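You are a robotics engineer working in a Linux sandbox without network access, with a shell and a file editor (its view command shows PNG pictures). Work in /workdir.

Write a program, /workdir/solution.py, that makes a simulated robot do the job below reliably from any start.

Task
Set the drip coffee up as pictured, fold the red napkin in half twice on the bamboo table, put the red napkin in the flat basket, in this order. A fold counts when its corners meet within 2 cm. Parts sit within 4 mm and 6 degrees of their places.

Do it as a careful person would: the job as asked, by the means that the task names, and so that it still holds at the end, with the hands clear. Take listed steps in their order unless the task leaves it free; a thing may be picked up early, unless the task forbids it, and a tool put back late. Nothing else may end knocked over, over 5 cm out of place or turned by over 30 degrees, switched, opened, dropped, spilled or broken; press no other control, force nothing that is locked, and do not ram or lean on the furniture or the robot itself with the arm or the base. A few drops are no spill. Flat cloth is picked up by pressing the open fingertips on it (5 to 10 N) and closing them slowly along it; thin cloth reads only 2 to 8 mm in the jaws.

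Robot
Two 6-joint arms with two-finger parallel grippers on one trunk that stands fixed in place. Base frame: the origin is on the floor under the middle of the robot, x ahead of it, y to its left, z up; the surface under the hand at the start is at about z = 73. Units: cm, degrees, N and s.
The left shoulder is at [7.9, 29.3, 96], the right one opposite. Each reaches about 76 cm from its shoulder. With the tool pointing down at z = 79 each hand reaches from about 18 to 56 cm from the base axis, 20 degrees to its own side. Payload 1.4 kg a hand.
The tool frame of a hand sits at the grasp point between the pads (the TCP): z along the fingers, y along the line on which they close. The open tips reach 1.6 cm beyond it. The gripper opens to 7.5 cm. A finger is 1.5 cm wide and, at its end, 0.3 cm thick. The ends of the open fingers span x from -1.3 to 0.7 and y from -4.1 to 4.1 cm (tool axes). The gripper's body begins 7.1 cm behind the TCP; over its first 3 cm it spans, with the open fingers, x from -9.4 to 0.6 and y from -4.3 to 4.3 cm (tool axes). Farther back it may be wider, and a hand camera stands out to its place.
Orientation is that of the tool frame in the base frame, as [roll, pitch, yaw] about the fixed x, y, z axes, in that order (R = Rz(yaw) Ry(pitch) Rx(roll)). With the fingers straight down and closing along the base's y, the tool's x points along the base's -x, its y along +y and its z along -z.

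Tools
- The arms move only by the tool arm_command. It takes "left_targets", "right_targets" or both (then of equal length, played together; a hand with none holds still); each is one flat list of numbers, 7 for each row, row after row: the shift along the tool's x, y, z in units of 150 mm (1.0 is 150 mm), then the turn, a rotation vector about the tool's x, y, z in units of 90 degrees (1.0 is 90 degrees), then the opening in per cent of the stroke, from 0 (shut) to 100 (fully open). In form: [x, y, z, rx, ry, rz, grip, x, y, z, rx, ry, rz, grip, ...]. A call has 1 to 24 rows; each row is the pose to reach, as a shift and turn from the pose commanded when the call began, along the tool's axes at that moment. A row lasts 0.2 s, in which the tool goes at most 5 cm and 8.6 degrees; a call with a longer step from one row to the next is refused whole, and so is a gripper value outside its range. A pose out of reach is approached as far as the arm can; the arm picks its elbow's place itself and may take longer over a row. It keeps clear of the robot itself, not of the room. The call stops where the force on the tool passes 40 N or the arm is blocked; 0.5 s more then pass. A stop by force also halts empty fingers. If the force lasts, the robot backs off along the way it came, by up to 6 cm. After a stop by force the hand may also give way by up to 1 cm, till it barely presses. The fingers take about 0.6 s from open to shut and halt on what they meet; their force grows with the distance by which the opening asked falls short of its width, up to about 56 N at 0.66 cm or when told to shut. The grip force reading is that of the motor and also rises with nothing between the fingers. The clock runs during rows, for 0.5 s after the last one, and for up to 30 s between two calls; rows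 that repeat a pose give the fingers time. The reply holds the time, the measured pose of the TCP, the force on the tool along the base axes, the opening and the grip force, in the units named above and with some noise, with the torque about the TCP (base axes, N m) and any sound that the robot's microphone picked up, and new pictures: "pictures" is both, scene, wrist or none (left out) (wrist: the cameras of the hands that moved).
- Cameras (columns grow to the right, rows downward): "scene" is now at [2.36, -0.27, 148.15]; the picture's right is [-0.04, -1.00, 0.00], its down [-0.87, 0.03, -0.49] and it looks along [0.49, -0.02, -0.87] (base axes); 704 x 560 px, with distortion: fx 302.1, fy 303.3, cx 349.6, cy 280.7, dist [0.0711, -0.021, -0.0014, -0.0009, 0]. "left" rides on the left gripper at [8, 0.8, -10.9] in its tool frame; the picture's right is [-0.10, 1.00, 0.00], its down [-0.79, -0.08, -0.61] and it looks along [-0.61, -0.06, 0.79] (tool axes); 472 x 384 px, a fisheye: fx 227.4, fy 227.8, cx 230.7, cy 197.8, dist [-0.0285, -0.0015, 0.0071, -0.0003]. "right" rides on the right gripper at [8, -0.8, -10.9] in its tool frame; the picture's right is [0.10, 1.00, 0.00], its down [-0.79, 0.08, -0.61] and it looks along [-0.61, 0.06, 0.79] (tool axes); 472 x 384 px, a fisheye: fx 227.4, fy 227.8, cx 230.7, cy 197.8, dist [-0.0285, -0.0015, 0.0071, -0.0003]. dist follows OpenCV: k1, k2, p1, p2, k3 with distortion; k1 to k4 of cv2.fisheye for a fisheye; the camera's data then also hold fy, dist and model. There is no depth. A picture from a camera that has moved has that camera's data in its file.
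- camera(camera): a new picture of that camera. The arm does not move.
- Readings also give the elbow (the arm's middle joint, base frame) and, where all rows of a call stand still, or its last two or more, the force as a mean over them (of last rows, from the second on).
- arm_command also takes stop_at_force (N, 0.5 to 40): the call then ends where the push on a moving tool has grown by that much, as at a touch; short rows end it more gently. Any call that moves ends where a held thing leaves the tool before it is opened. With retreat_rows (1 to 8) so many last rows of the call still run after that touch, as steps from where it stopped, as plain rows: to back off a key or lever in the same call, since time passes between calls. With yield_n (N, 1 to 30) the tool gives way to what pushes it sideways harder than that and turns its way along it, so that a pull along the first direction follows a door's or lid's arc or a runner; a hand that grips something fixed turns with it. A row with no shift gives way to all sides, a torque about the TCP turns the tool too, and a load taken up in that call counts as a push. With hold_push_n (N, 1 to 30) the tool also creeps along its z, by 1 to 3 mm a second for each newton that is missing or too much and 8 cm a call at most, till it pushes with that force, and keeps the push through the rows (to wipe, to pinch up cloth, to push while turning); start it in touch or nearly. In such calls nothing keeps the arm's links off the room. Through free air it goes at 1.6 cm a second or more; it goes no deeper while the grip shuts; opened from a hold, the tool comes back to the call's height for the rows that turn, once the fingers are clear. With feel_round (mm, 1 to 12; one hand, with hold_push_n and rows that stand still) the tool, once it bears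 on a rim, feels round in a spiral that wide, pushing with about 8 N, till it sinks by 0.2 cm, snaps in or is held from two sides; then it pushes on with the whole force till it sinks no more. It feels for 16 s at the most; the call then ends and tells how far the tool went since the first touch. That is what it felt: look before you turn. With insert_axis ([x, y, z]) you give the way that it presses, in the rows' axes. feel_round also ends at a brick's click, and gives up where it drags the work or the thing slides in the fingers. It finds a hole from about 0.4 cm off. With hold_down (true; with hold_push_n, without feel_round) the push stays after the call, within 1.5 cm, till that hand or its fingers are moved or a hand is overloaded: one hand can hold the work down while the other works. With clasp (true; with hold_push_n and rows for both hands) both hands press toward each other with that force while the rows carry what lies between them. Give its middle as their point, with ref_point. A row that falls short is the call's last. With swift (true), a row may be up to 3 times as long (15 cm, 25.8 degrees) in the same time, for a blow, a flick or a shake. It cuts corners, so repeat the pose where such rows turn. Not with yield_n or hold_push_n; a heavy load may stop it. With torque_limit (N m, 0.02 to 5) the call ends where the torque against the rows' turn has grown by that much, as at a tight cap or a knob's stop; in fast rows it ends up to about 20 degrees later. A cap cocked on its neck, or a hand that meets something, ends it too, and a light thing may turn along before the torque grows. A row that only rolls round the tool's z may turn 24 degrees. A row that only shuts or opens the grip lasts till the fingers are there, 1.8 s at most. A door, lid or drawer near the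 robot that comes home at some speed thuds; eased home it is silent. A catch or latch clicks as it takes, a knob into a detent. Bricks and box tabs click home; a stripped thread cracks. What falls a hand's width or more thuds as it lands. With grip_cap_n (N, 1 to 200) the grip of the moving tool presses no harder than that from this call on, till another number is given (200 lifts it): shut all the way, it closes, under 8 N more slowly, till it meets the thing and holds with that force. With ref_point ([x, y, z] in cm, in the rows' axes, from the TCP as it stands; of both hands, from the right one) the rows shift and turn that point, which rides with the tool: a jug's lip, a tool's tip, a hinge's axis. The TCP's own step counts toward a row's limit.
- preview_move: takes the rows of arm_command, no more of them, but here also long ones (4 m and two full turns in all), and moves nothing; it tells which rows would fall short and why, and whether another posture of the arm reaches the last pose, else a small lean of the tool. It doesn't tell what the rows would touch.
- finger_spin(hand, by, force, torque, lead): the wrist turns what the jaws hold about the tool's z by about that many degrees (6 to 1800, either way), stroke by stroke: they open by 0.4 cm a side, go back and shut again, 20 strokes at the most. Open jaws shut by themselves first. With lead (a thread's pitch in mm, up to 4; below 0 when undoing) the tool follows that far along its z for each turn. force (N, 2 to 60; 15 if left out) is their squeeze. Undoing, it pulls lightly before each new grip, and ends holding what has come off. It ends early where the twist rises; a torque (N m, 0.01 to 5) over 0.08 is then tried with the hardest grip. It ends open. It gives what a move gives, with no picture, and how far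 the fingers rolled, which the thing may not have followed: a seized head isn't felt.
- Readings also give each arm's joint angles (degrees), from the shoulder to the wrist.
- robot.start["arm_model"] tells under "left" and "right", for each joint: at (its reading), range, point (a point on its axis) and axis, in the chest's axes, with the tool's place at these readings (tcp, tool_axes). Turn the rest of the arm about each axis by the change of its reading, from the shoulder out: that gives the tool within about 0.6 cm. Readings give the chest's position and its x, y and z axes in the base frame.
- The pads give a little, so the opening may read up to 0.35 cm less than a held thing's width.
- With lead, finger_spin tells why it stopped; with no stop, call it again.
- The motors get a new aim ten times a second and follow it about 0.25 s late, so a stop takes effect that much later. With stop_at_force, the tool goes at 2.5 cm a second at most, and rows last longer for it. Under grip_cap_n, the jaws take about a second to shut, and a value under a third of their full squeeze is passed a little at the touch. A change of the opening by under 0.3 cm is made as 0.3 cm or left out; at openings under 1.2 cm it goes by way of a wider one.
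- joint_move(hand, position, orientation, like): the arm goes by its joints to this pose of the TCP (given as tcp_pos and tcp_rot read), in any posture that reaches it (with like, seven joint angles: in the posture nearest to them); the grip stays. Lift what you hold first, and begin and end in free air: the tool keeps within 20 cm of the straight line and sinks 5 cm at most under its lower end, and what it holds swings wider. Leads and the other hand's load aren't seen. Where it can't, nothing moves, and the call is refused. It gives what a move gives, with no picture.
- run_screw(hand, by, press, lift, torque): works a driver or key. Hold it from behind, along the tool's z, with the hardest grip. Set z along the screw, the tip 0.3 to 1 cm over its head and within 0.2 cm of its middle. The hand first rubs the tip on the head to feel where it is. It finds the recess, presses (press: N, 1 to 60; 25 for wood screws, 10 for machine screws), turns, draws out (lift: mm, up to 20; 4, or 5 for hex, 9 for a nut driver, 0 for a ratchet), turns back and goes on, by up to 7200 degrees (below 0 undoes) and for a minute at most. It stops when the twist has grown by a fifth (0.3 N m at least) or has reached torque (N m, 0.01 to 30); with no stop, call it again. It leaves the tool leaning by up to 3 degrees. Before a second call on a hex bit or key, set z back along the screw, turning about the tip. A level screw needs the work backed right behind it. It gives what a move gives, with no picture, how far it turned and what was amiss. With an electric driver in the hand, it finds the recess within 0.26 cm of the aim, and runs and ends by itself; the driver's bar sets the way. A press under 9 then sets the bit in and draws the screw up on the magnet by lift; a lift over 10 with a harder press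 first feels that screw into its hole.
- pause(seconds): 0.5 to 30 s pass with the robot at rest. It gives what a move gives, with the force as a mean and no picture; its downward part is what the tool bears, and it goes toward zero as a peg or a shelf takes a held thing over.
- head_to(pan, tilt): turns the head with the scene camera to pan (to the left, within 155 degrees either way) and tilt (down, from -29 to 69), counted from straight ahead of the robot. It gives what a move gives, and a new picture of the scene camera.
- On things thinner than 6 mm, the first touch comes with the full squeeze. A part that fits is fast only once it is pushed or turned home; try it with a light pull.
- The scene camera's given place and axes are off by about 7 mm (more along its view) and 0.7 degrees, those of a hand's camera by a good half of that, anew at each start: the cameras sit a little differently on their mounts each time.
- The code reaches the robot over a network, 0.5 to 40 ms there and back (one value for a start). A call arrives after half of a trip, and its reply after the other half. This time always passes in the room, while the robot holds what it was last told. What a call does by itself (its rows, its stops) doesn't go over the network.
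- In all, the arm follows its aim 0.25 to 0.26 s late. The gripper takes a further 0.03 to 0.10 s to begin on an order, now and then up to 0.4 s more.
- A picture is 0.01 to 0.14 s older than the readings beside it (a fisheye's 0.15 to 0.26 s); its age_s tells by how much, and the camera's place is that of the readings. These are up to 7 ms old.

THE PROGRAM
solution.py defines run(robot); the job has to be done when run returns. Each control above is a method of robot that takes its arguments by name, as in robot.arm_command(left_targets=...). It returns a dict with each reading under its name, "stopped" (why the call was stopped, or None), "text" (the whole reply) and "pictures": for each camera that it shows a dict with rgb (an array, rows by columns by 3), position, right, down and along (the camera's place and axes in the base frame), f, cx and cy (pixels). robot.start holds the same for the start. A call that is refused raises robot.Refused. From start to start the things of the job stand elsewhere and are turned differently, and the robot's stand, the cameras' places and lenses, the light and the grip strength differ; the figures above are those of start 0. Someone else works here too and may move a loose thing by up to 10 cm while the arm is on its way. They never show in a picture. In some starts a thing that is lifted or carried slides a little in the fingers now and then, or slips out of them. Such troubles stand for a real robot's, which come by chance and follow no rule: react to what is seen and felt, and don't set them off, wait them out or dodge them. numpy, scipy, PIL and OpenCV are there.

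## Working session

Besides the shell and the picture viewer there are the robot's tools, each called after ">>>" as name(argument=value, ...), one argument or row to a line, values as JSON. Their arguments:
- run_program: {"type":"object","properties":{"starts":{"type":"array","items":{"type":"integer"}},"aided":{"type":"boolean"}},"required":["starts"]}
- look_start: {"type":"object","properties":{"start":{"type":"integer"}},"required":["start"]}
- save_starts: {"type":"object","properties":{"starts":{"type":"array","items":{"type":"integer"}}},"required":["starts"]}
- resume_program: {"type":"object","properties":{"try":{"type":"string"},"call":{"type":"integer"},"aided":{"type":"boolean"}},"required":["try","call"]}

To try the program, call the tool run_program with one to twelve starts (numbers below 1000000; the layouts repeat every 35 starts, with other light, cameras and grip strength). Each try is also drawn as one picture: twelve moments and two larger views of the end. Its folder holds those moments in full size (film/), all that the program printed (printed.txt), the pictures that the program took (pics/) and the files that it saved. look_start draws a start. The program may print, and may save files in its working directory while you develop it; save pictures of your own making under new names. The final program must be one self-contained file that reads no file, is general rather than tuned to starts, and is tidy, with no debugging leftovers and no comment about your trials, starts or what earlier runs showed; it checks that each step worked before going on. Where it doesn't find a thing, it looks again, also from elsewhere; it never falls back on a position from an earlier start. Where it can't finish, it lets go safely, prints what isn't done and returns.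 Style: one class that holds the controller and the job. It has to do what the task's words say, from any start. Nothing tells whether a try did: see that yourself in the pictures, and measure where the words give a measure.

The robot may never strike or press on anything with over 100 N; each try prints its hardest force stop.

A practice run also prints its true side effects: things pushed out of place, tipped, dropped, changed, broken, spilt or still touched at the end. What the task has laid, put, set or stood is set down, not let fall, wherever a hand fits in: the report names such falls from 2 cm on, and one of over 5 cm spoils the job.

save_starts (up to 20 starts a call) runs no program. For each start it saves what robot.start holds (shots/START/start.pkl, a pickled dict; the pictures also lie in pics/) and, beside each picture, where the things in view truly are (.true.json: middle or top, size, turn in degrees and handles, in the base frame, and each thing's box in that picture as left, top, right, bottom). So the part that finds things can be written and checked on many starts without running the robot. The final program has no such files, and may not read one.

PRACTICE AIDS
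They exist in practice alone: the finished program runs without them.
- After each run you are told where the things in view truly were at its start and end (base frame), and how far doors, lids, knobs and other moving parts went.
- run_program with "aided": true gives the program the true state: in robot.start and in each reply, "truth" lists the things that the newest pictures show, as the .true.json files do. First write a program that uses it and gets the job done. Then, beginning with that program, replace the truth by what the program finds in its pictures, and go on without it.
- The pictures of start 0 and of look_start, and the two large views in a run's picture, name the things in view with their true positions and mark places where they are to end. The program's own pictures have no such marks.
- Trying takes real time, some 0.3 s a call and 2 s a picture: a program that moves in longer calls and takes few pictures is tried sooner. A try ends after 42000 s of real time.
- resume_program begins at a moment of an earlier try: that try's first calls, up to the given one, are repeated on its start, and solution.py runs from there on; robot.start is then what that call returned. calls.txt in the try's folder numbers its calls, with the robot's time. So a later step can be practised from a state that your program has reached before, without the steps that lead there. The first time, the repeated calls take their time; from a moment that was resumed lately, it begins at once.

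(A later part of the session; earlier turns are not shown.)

View /workdir/runs/052_start1218/film.png

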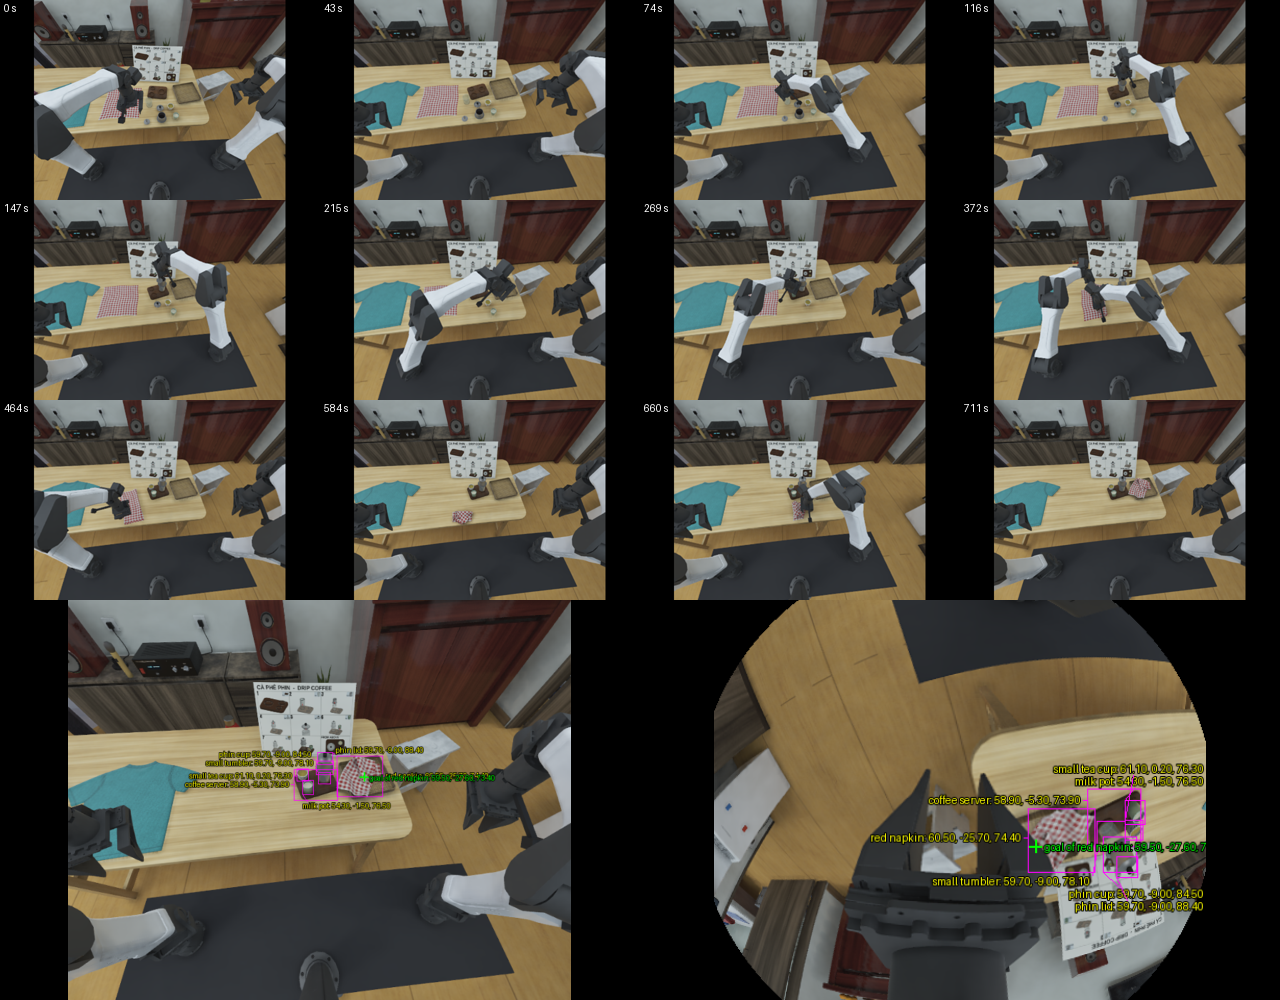

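View /workdir/runs/052_start1200/film.png

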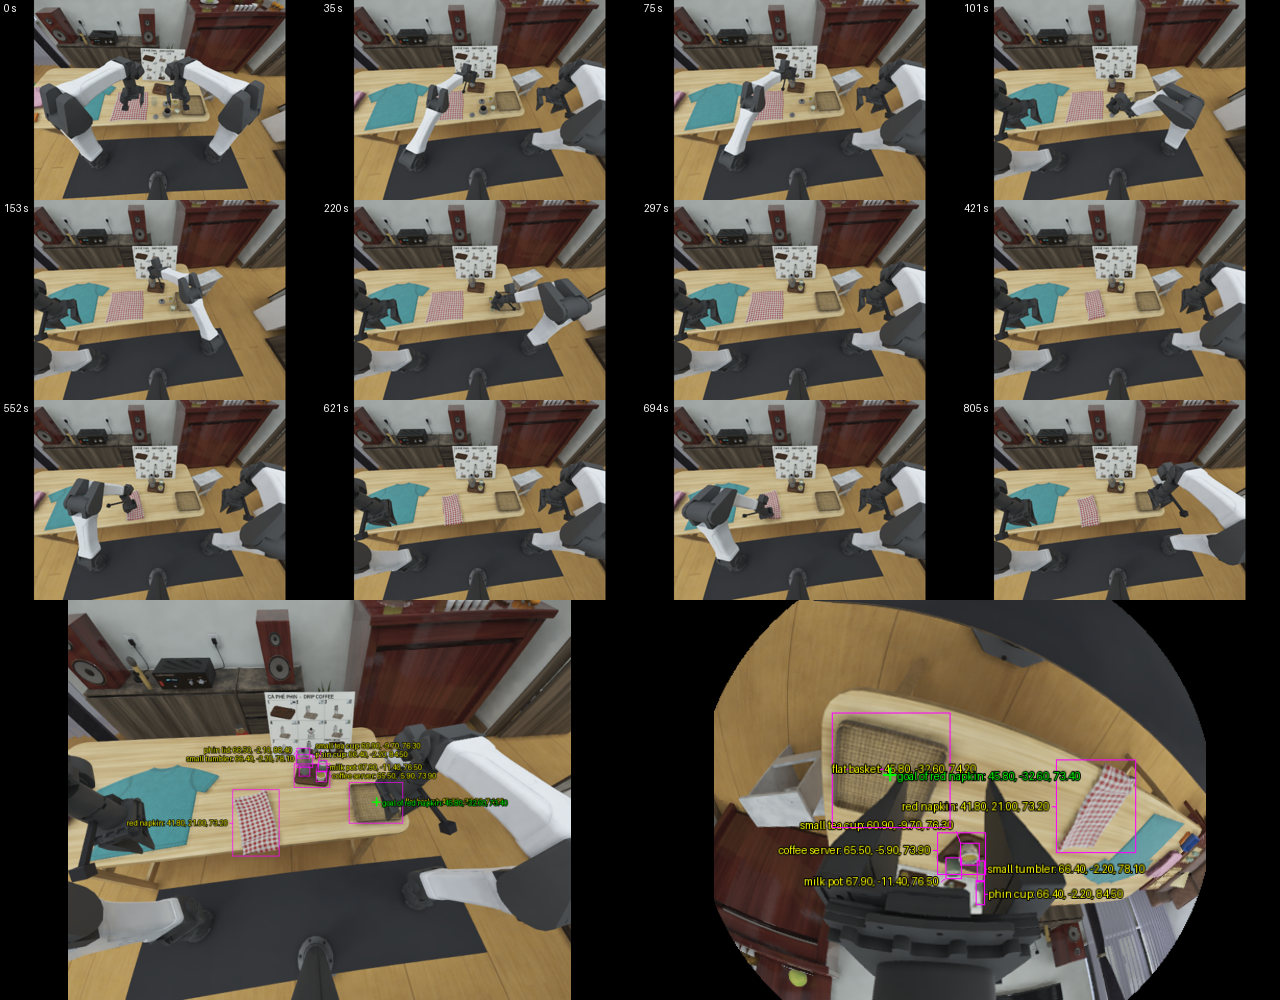

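```bash
cd /workdir; grep -n "second_fold\|flatten\|hem\|>>\|@ pressed" runs/052_start1200/out.txt | awk -F: '$1>430' | cut -c1-210 | head -130
```

```text
431:#200 t472 w1949 second_fold>take_open_corner>flatten>smooth>touch l 10 [40.73 20.65 74.59] lag [0. 0. 0.] F [-0.1, 0.1, 4.5] gap 1.33 0.1 
434:#201 t476 w1985 second_fold>take_open_corner>flatten>smooth l 17 [39.22 20.12 74.69] lag [0. 0. 0.] F [2.6, 0.1, 9.4] gap 7.3 0.1 
437:#202 t478 w2000 second_fold>take_open_corner>flatten>rise l 9 [37.66 20.18 79.71] lag [-1.62  0.18 -2.06] F [1.1, -0.2, -1.7] gap 7.33 0.0 
438:#204 t480 w2006 second_fold>take_open_corner>pinch>travel l 4 [37.51 20.33 83.31] lag [-0.12  0.09 -0.31] F [0.6, 0.1, -0.9] gap 7.33 0.0 
441:#205 t482 w2009 second_fold>take_open_corner>pinch>travel l 3 [34.89 21.22 83.51] lag [ 0.05 -0.23 -0.13] F [-0.3, 0.8, 0.4] gap 5.02 0.1 
442:    hem l 5 from [34.04 20.92] by [-1.92 -0.08  0.  ]
445:#206 t484 w2017 second_fold>take_open_corner>pinch l 7 [33.12 20.96 79.53] lag [0.05 0.02 0.22] F [-0.7, -0.3, 0.6] gap 5.02 0.1 
446:    hem l 2.5 from [32.12 20.84] by [-0.09  0.18  0.  ]
449:#207 t486 w2023 second_fold>take_open_corner>pinch l 6 [33.09 20.58 76.51] lag [ 0.08 -0.    0.21] F [0.5, 1.1, 0.8] gap 5.02 0.1 
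450:    hem l 1.5 from [32.02 21.01] by [-0.01  0.04  0.  ]
451:#208 t488 w2033 second_fold>take_open_corner>pinch>press>press l 10 [33.15 20.36 74.61] lag [0. 0. 0.] F [-1.5, 1.4, 7.6] gap 5.05 0.3 
452:#209 t490 w2043 second_fold>take_open_corner>pinch>press>press l 5 [33.19 20.35 74.52] lag [0. 0. 0.] F [-1.4, 0.4, 9.9] gap 5.05 0.2 
453:#210 t491 w2056 second_fold>take_open_corner>pinch>press>press l 5 [33.34 20.34 74.51] lag [0. 0. 0.] F [-2.8, -0.2, 10.0] gap 5.02 0.0 
454:#211 t493 w2069 second_fold>take_open_corner>pinch>press>press l 5 [33.41 20.32 74.5 ] lag [0. 0. 0.] F [-1.8, 0.4, 11.3] gap 5.02 0.1 
455:@ pressed l obs 150 miss [0 0] z 72.88 roll -0.3 [0. 8. 0.]
458:#212 t497 w2101 second_fold>take_open_corner>pinch l 17 [35.02 20.72 74.52] lag [0. 0. 0.] F [-3.1, -1.6, 8.9] gap 0.84 33.1 
461:#213 t499 w2117 second_fold>take_open_corner>pinch>rise l 7 [34.87 21.11 76.44] lag [-0.14  0.41 -1.08] F [-0.2, -0.5, -0.7] gap 0.8 31.0 
464:#215 t501 w2135 second_fold>take_open_corner>open_toward l 5 [34.05 21.18 76.31] lag [-0.03  0.15 -0.16] F [0.2, 0.4, -0.8] gap 3.0 0.1 
467:#216 t503 w2145 second_fold>take_open_corner>rise l 8 [34.11 21.1  82.19] lag [-0.04  0.09 -0.26] F [-0.2, 0.9, -0.6] gap 3.0 0.1 
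470:#217 t505 w2150 second_fold>take_open_corner>flatten>travel l 4 [35.13 20.24 83.74] lag [-0.03  0.05  0.11] F [-0.3, 0.6, 0.5] gap 4.98 0.2 
471:    hem l 4 from [32.02 21.05] by [0.51 0.22 0.  ]
474:#218 t507 w2156 second_fold>take_open_corner>flatten>travel l 8 [35.88 20.51 79.83] lag [0.14 0.   0.21] F [-0.2, 0.2, 1.0] gap 4.98 0.0 
475:    hem l 2.0 from [32.52 21.27] by [-0.18 -0.02  0.  ]
476:#219 t509 w2159 second_fold>take_open_corner>flatten>smooth>touch l 4 [38.74 21.25 80.6 ] lag [-0.09 -0.07  0.02] F [-1.8, 0.1, 0.8] gap 1.56 0.0 
479:#220 t510 w2164 second_fold>take_open_corner>flatten>smooth>touch l 6 [38.97 21.13 76.97] lag [-0.01 -0.04  0.15] F [-0.5, 0.4, 0.5] gap 1.25 0.0 
482:#221 t513 w2179 second_fold>take_open_corner>flatten>smooth>touch l 10 [38.99 20.98 74.61] lag [0. 0. 0.] F [-1.2, 0.7, 3.7] gap 1.25 0.1 
485:#222 t517 w2216 second_fold>take_open_corner>flatten>smooth l 17 [37.72 20.42 74.77] lag [0. 0. 0.] F [2.4, 0.1, 6.8] gap 7.22 0.1 
488:#223 t520 w2230 second_fold>take_open_corner>flatten>rise l 9 [35.85 20.52 80.  ] lag [-1.98  0.16 -1.88] F [-0.1, -0.1, -0.8] gap 7.26 0.0 
489:#225 t522 w2237 second_fold>take_open_corner>pinch>travel l 4 [35.58 20.61 83.29] lag [-0.21  0.07 -0.33] F [0.3, 0.7, -0.2] gap 7.26 0.0 
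492:#226 t523 w2241 second_fold>take_open_corner>pinch>travel l 3 [32.99 21.59 83.49] lag [-0.12 -0.13 -0.14] F [1.5, 0.6, 0.0] gap 5.05 0.0 
493:    hem l 5 from [32.34 21.25] by [-1.82 -0.22  0.  ]
496:#227 t525 w2248 second_fold>take_open_corner>pinch l 7 [31.53 21.13 79.34] lag [ 0.05 -0.03  0.02] F [0.3, -0.3, 0.6] gap 5.05 0.1 
497:    hem l 2.5 from [30.51 21.04] by [-0.13  0.05  0.  ]
500:#228 t527 w2255 second_fold>take_open_corner>pinch l 6 [31.5  20.64 76.42] lag [ 0.13 -0.02  0.12] F [-0.3, -0.8, -0.3] gap 5.05 0.0 
501:    hem l 1.5 from [30.38 21.09] by [-0.07  0.05  0.  ]
502:#229 t530 w2270 second_fold>take_open_corner>pinch>press>press l 10 [31.53 20.41 74.62] lag [0. 0. 0.] F [-0.5, 1.2, 7.9] gap 5.05 0.6 
503:#230 t531 w2282 second_fold>take_open_corner>pinch>press>press l 5 [31.55 20.41 74.57] lag [0. 0. 0.] F [-1.5, -0.1, 8.9] gap 5.05 0.0 
504:#231 t533 w2295 second_fold>take_open_corner>pinch>press>press l 5 [31.83 20.42 74.54] lag [0. 0. 0.] F [-2.2, 0.7, 9.2] gap 5.02 0.1 
505:#232 t534 w2308 second_fold>take_open_corner>pinch>press>press l 5 [31.91 20.38 74.55] lag [0. 0. 0.] F [-1.0, -0.6, 9.8] gap 5.05 0.1 
506:@ pressed l obs 163 miss [0 0] z 72.94 roll -0.4 [0. 8. 0.]
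509:#233 t538 w2350 second_fold>take_open_corner>pinch l 17 [33.71 20.88 74.55] lag [0. 0. 0.] F [-3.0, -1.1, 9.0] gap 0.99 31.9 
512:#234 t540 w2367 second_fold>take_open_corner>pinch>rise l 6 [33.24 21.21 76.39] lag [-0.47  0.34 -1.17] F [0.5, 1.1, -0.9] gap 0.99 31.5 
515:#236 t542 w2388 second_fold>take_open_corner>open_toward l 5 [32.4  21.21 76.24] lag [-0.05  0.08 -0.18] F [0.4, -1.3, -0.2] gap 3.0 0.1 
518:#237 t544 w2399 second_fold>take_open_corner>rise l 8 [32.41 21.1  82.13] lag [-0.11 -0.   -0.26] F [0.6, 0.9, 0.4] gap 3.0 0.1 
521:#238 t546 w2404 second_fold>take_open_corner>flatten>travel l 4 [33.47 20.28 83.69] lag [ 0.01 -0.02  0.07] F [-0.6, 0.0, -0.3] gap 4.98 0.1 
522:    hem l 4 from [30.31 21.14] by [0.74 0.47 0.  ]
525:#239 t548 w2411 second_fold>take_open_corner>flatten>travel l 8 [34.31 20.83 79.85] lag [ 0.04 -0.02  0.24] F [-0.1, -0.1, 0.7] gap 4.98 0.0 
526:    hem l 2.0 from [31.05 21.61] by [-0.08  0.01  0.  ]
527:#240 t550 w2415 second_fold>take_open_corner>flatten>smooth>touch l 4 [37.31 21.57 80.62] lag [-0.16 -0.12  0.03] F [-2.9, 0.9, 0.6] gap 1.44 0.1 
530:#241 t552 w2421 second_fold>take_open_corner>flatten>smooth>touch l 6 [37.69 21.43 76.96] lag [ 0.08 -0.05  0.15] F [-0.3, -0.1, 0.8] gap 1.44 0.1 
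533:#242 t555 w2441 second_fold>take_open_corner>flatten>smooth>touch l 10 [37.77 21.3  74.63] lag [0. 0. 0.] F [0.9, 0.5, 3.7] gap 1.14 0.0 
536:#243 t559 w2480 second_fold>take_open_corner>flatten>smooth l 17 [36.35 20.76 74.74] lag [0. 0. 0.] F [3.8, 1.2, 9.2] gap 7.3 0.0 
539:#244 t561 w2494 second_fold>take_open_corner>flatten>rise l 9 [34.57 20.85 80.16] lag [-1.86  0.21 -1.68] F [0.0, 0.6, -0.5] gap 7.3 0.1 
540:#246 t563 w2500 second_fold>take_open_corner>pinch>travel l 4 [34.39 21.01 83.34] lag [-0.12  0.15 -0.29] F [0.1, -0.3, -0.4] gap 7.3 0.1 
543:#247 t564 w2504 second_fold>take_open_corner>pinch>travel l 3 [31.81 22.32 83.52] lag [ 0.04  0.15 -0.11] F [0.9, -0.7, -0.3] gap 5.02 0.1 
544:    hem l 5 from [30.97 21.62] by [-1.98 -0.15  0.  ]
547:#248 t567 w2511 second_fold>take_open_corner>pinch l 7 [30.03 21.6  79.49] lag [0.09 0.04 0.17] F [0.1, -0.3, 0.8] gap 5.02 0.1 
548:    hem l 2.5 from [28.99 21.47] by [-0.09  0.04  0.  ]
551:#249 t568 w2517 second_fold>take_open_corner>pinch l 6 [30.   21.01 76.41] lag [ 0.11 -0.08  0.11] F [0.2, 0.1, 0.4] gap 5.02 0.0 
552:    hem l 1.5 from [28.9  21.51] by [-0.12 -0.03  0.  ]
553:#250 t571 w2530 second_fold>take_open_corner>pinch>press>press l 10 [30.33 20.75 74.48] lag [0. 0. 0.] F [-1.7, 0.8, 8.6] gap 5.02 0.2 
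554:#251 t573 w2543 second_fold>take_open_corner>pinch>press>press l 5 [30.61 20.78 74.42] lag [0. 0. 0.] F [-0.9, 0.3, 6.9] gap 5.02 0.1 
555:#252 t574 w2556 second_fold>take_open_corner>pinch>press>press l 5 [30.65 20.8  74.34] lag [0. 0. 0.] F [-2.2, 0.2, 8.6] gap 5.02 0.0 
556:#253 t576 w2568 second_fold>take_open_corner>pinch>press>press l 5 [30.61 20.77 74.27] lag [0. 0. 0.] F [-1.7, -0.7, 8.8] gap 5.02 0.1 
557:#254 t577 w2581 second_fold>take_open_corner>pinch>press>press l 5 [30.57 20.82 74.2 ] lag [0. 0. 0.] F [-2.0, 0.8, 8.7] gap 5.02 0.1 
558:#255 t579 w2596 second_fold>take_open_corner>pinch>press>press l 5 [30.52 20.83 74.15] lag [0. 0. 0.] F [-2.9, 0.4, 9.1] gap 5.02 0.3 
559:#256 t580 w2614 second_fold>take_open_corner>pinch>press>press l 5 [30.49 20.84 74.09] lag [0. 0. 0.] F [-2.6, 0.0, 11.2] gap 5.02 1.0 
560:#257 t582 w2632 second_fold>take_open_corner>pinch>press>press l 5 [30.44 20.82 74.05] lag [0. 0. 0.] F [-2.0, -1.1, 6.9] gap 5.05 1.2 
561:@ pressed l obs 176 miss [0 0] z 72.47 roll 1.1 [0. 8. 0.]
564:#258 t586 w2687 second_fold>take_open_corner>pinch l 17 [31.62 21.64 74.77] lag [0. 0. 0.] F [-0.5, -0.4, 1.9] gap 0.27 33.0 
567:#259 t588 w2709 second_fold>take_open_corner>pinch>rise l 7 [31.3  21.81 77.36] lag [-0.34  0.17 -0.42] F [0.6, -0.5, 0.2] gap 0.27 33.1 
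568:#261 t591 w2745 second_fold l 10 [31.53 22.93 75.67] lag [0.09 0.05 0.11] F [-0.6, -0.4, -0.9] gap 0.23 33.4 
571:#263 t599 w2814 second_fold>pinch>travel r 30 [38.27  5.32 83.91] lag [-0.06 -0.05  0.31] F [-0.5, -0.9, 0.0] gap 4.98 0.0 
572:    hem r 5 from [36.75  7.89] by None
575:#264 t601 w2836 second_fold>pinch r 7 [37.91  6.89 79.48] lag [ 0.02 -0.1   0.21] F [0.4, -0.3, 0.4] gap 4.98 0.1 
576:    hem r 6 from [36.75  7.89] by None
579:#265 t603 w2857 second_fold>pinch r 6 [37.72  7.89 76.42] lag [ 0.09 -0.15  0.18] F [-0.9, -0.5, 1.1] gap 4.98 0.0 
580:    hem r 6 from [36.75  7.89] by None
581:>> the napkin's hem is not where it was
591:#275 t623 w2959 second_fold>draw_back>travel l 1 [22.08 40.92 99.95] lag [0.08 0.   0.  ] F [0.1, 0.5, -0.3] gap 2.24 0.0 
592:#276 t628 w2972 second_fold>draw_back>travel l 19 [38.96 21.12 86.82] lag [0.11 0.08 0.22] F [0.2, 0.5, 0.4] gap 0.0 13.7 
593:#277 t629 w2978 second_fold>draw_back>touch l 6 [41.01 19.37 80.73] lag [ 0.08 -0.    0.13] F [-1.8, 0.0, 0.4] gap 0.0 12.9 
596:#278 t631 w2985 second_fold>draw_back>touch l 6 [41.29 19.24 77.05] lag [ 0.1  -0.02  0.24] F [-0.9, -0.4, 0.3] gap 0.0 13.1 
599:#279 t634 w3006 second_fold>draw_back>touch l 10 [41.45 19.09 74.52] lag [0. 0. 0.] F [-1.4, -0.1, 2.7] gap 0.0 13.6 
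600:#280 t636 w3038 second_fold>draw_back l 10 [47.06 20.05 74.4 ] lag [0. 0. 0.] F [-2.6, 0.1, 4.4] gap 0.0 12.8 
603:#281 t639 w3055 second_fold>draw_back>rise l 10 [47.37 20.2  80.72] lag [ 0.12  0.12 -1.63] F [-0.1, 0.1, -0.7] gap 0.0 13.4 
606:#283 t642 w3067 second_fold>take_open_corner>pinch>travel l 11 [34.92 25.49 83.52] lag [ 0.03 -0.01 -0.12] F [0.6, -0.5, -0.2] gap 4.98 0.1 
607:    hem l 5 from [34.08 25.  ] by [-0.9  -1.31  0.  ]
610:#284 t645 w3075 second_fold>take_open_corner>pinch l 7 [34.21 23.78 79.47] lag [0.08 0.02 0.16] F [0.5, 0.8, 0.3] gap 4.98 0.1 
611:    hem l 2.5 from [33.18 23.68] by [-0.24 -0.1   0.  ]
614:#285 t646 w3082 second_fold>take_open_corner>pinch l 6 [33.92 23.12 76.5 ] lag [-0.02 -0.02  0.19] F [0.0, 0.1, 0.4] gap 4.98 0.0 
615:    hem l 1.5 from [32.95 23.58] by [-0.03 -0.09  0.  ]
616:#286 t649 w3100 second_fold>take_open_corner>pinch>press>press l 10 [34.04 22.85 74.58] lag [0. 0. 0.] F [-1.8, 0.8, 7.2] gap 4.98 0.3 
617:#287 t651 w3117 second_fold>take_open_corner>pinch>press>press l 5 [34.16 22.83 74.46] lag [0. 0. 0.] F [-2.4, -0.3, 8.7] gap 4.98 0.1 
618:@ pressed l obs 189 miss [0 0] z 72.84 roll 0.4 [0. 8. 0.]
621:#288 t655 w3169 second_fold>take_open_corner>pinch l 17 [35.89 23.34 74.45] lag [0. 0. 0.] F [-3.7, -0.8, 10.7] gap 1.1 30.7 
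624:#289 t657 w3196 second_fold>take_open_corner>pinch>rise l 7 [35.74 23.52 76.3 ] lag [-0.15  0.18 -1.15] F [0.4, 0.1, -1.3] gap 1.06 30.3 
627:#291 t659 w3225 second_fold>take_open_corner>open_toward l 5 [34.94 23.54 76.18] lag [ 0.    0.07 -0.16] F [0.3, -0.5, -0.8] gap 2.96 0.1 
630:#292 t661 w3240 second_fold>take_open_corner>rise l 9 [34.88 23.49 82.2 ] lag [-0.13  0.03 -0.12] F [0.7, 0.1, -0.3] gap 2.96 0.1 
633:#293 t663 w3246 second_fold>take_open_corner>flatten>travel l 4 [35.92 22.51 83.7 ] lag [-0.14 -0.06  0.08] F [-0.5, 0.5, -0.2] gap 4.98 0.0 
634:    hem l 4 from [32.92 23.49] by [0.53 0.7  0.  ]
637:#294 t665 w3253 second_fold>take_open_corner>flatten>travel l 8 [36.77 23.36 79.89] lag [ 0.12 -0.01  0.26] F [-0.3, 0.1, -0.2] gap 4.98 0.1 
638:    hem l 2.0 from [33.45 24.18] by [-0.21 -0.16  0.  ]
639:#295 t667 w3259 second_fold>take_open_corner>flatten>smooth>touch l 4 [39.78 23.96 80.73] lag [ 0.04 -0.04  0.14] F [-0.4, 0.3, 0.2] gap 1.29 0.0 
642:#296 t669 w3265 second_fold>take_open_corner>flatten>smooth>touch l 6 [40.08 23.83 77.01] lag [ 0.2  -0.02  0.19] F [0.4, 0.2, 0.4] gap 1.29 0.1 
645:#297 t672 w3284 second_fold>take_open_corner>flatten>smooth>touch l 10 [40.01 23.65 74.56] lag [0. 0. 0.] F [-0.3, 0.0, 4.6] gap 1.29 0.1 
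648:#298 t675 w3344 second_fold>take_open_corner>flatten>smooth l 17 [38.76 23.19 74.7 ] lag [0. 0. 0.] F [2.5, 0.7, 6.5] gap 7.33 0.1 
651:#299 t678 w3362 second_fold>take_open_corner>flatten>rise l 9 [36.98 23.16 79.92] lag [-1.86  0.12 -1.89] F [0.0, 0.0, -0.1] gap 7.33 0.1 
652:#301 t680 w3369 second_fold>take_open_corner>pinch>travel l 4 [36.87 23.27 83.41] lag [-0.07  0.09 -0.21] F [-0.3, 0.5, -0.2] gap 7.33 0.0 
655:#302 t682 w3375 second_fold>take_open_corner>pinch>travel l 6 [34.05 24.58 83.62] lag [-0.    0.01 -0.02] F [0.4, 0.2, 0.6] gap 5.05 0.1 
656:    hem l 5 from [33.24 24.02] by [-1.76  0.26  0.  ]
659:#303 t684 w3382 second_fold>take_open_corner>pinch l 7 [32.45 24.41 79.38] lag [0.02 0.03 0.07] F [0.6, 0.0, 0.0] gap 5.05 0.0 
660:    hem l 2.5 from [31.48 24.28] by [-0.11 -0.    0.  ]
663:#304 t686 w3390 second_fold>take_open_corner>pinch l 6 [32.42 23.83 76.4 ] lag [ 0.07 -0.01  0.1 ] F [0.6, 0.1, 0.3] gap 5.05 0.0 
664:    hem l 1.5 from [31.36 24.28] by [-0.1  0.   0. ]
665:#305 t688 w3402 second_fold>take_open_corner>pinch>press>press l 10 [32.52 23.62 74.57] lag [0. 0. 0.] F [-1.6, 1.1, 7.8] gap 5.05 0.3 
666:#306 t690 w3415 second_fold>take_open_corner>pinch>press>press l 5 [32.55 23.61 74.49] lag [0. 0. 0.] F [-1.6, -0.3, 9.6] gap 5.05 0.0 
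667:@ pressed l obs 202 miss [0 0] z 72.87 roll -0.3 [0. 8. 0.]
670:#307 t694 w3462 second_fold>take_open_corner>pinch l 17 [33.95 23.99 74.52] lag [0. 0. 0.] F [-2.8, -0.4, 5.2] gap 1.03 29.3 
673:#308 t696 w3482 second_fold>take_open_corner>pinch>rise l 6 [34.21 24.35 76.62] lag [ 0.28  0.36 -0.87] F [0.4, -0.3, -0.3] gap 0.99 32.2 
676:#310 t698 w3504 second_fold>take_open_corner>open_toward l 5 [33.28 24.4  76.51] lag [-0.12  0.11 -0.14] F [0.7, 0.2, -0.6] gap 3.0 0.0 
679:#311 t701 w3517 second_fold>take_open_corner>rise l 9 [33.31 24.39 82.37] lag [-0.16  0.13 -0.27] F [0.7, -0.3, -0.2] gap 3.0 0.0 
682:#312 t702 w3523 second_fold>take_open_corner>flatten>travel l 4 [34.31 23.45 83.61] lag [-0.1   0.07 -0.02] F [-0.2, 0.4, -0.9] gap 5.02 0.1 
683:    hem l 4 from [31.27 24.28] by [0.34 0.31 0.  ]
686:#313 t704 w3530 second_fold>take_open_corner>flatten>travel l 8 [34.95 23.93 79.77] lag [0.14 0.15 0.15] F [-0.1, -0.2, 1.1] gap 5.02 0.0 
687:    hem l 2.0 from [31.61 24.59] by [-0.1  -0.07  0.  ]
688:#314 t706 w3535 second_fold>take_open_corner>flatten>smooth>touch l 4 [37.92 24.35 80.6 ] lag [-0.08 -0.13  0.02] F [-1.4, 0.3, 0.2] gap 1.41 0.0 
691:#315 t708 w3541 second_fold>take_open_corner>flatten>smooth>touch l 6 [38.25 24.25 77.01] lag [ 0.11 -0.05  0.19] F [0.0, 0.7, 1.0] gap 1.41 0.1 
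694:#316 t711 w3563 second_fold>take_open_corner>flatten>smooth>touch l 10 [38.1  24.15 74.59] lag [0. 0. 0.] F [-0.2, 0.6, 4.6] gap 1.29 0.2 
697:#317 t715 w3617 second_fold>take_open_corner>flatten>smooth l 17 [36.63 23.65 74.68] lag [0. 0. 0.] F [3.2, 0.5, 9.0] gap 7.3 0.1 
```

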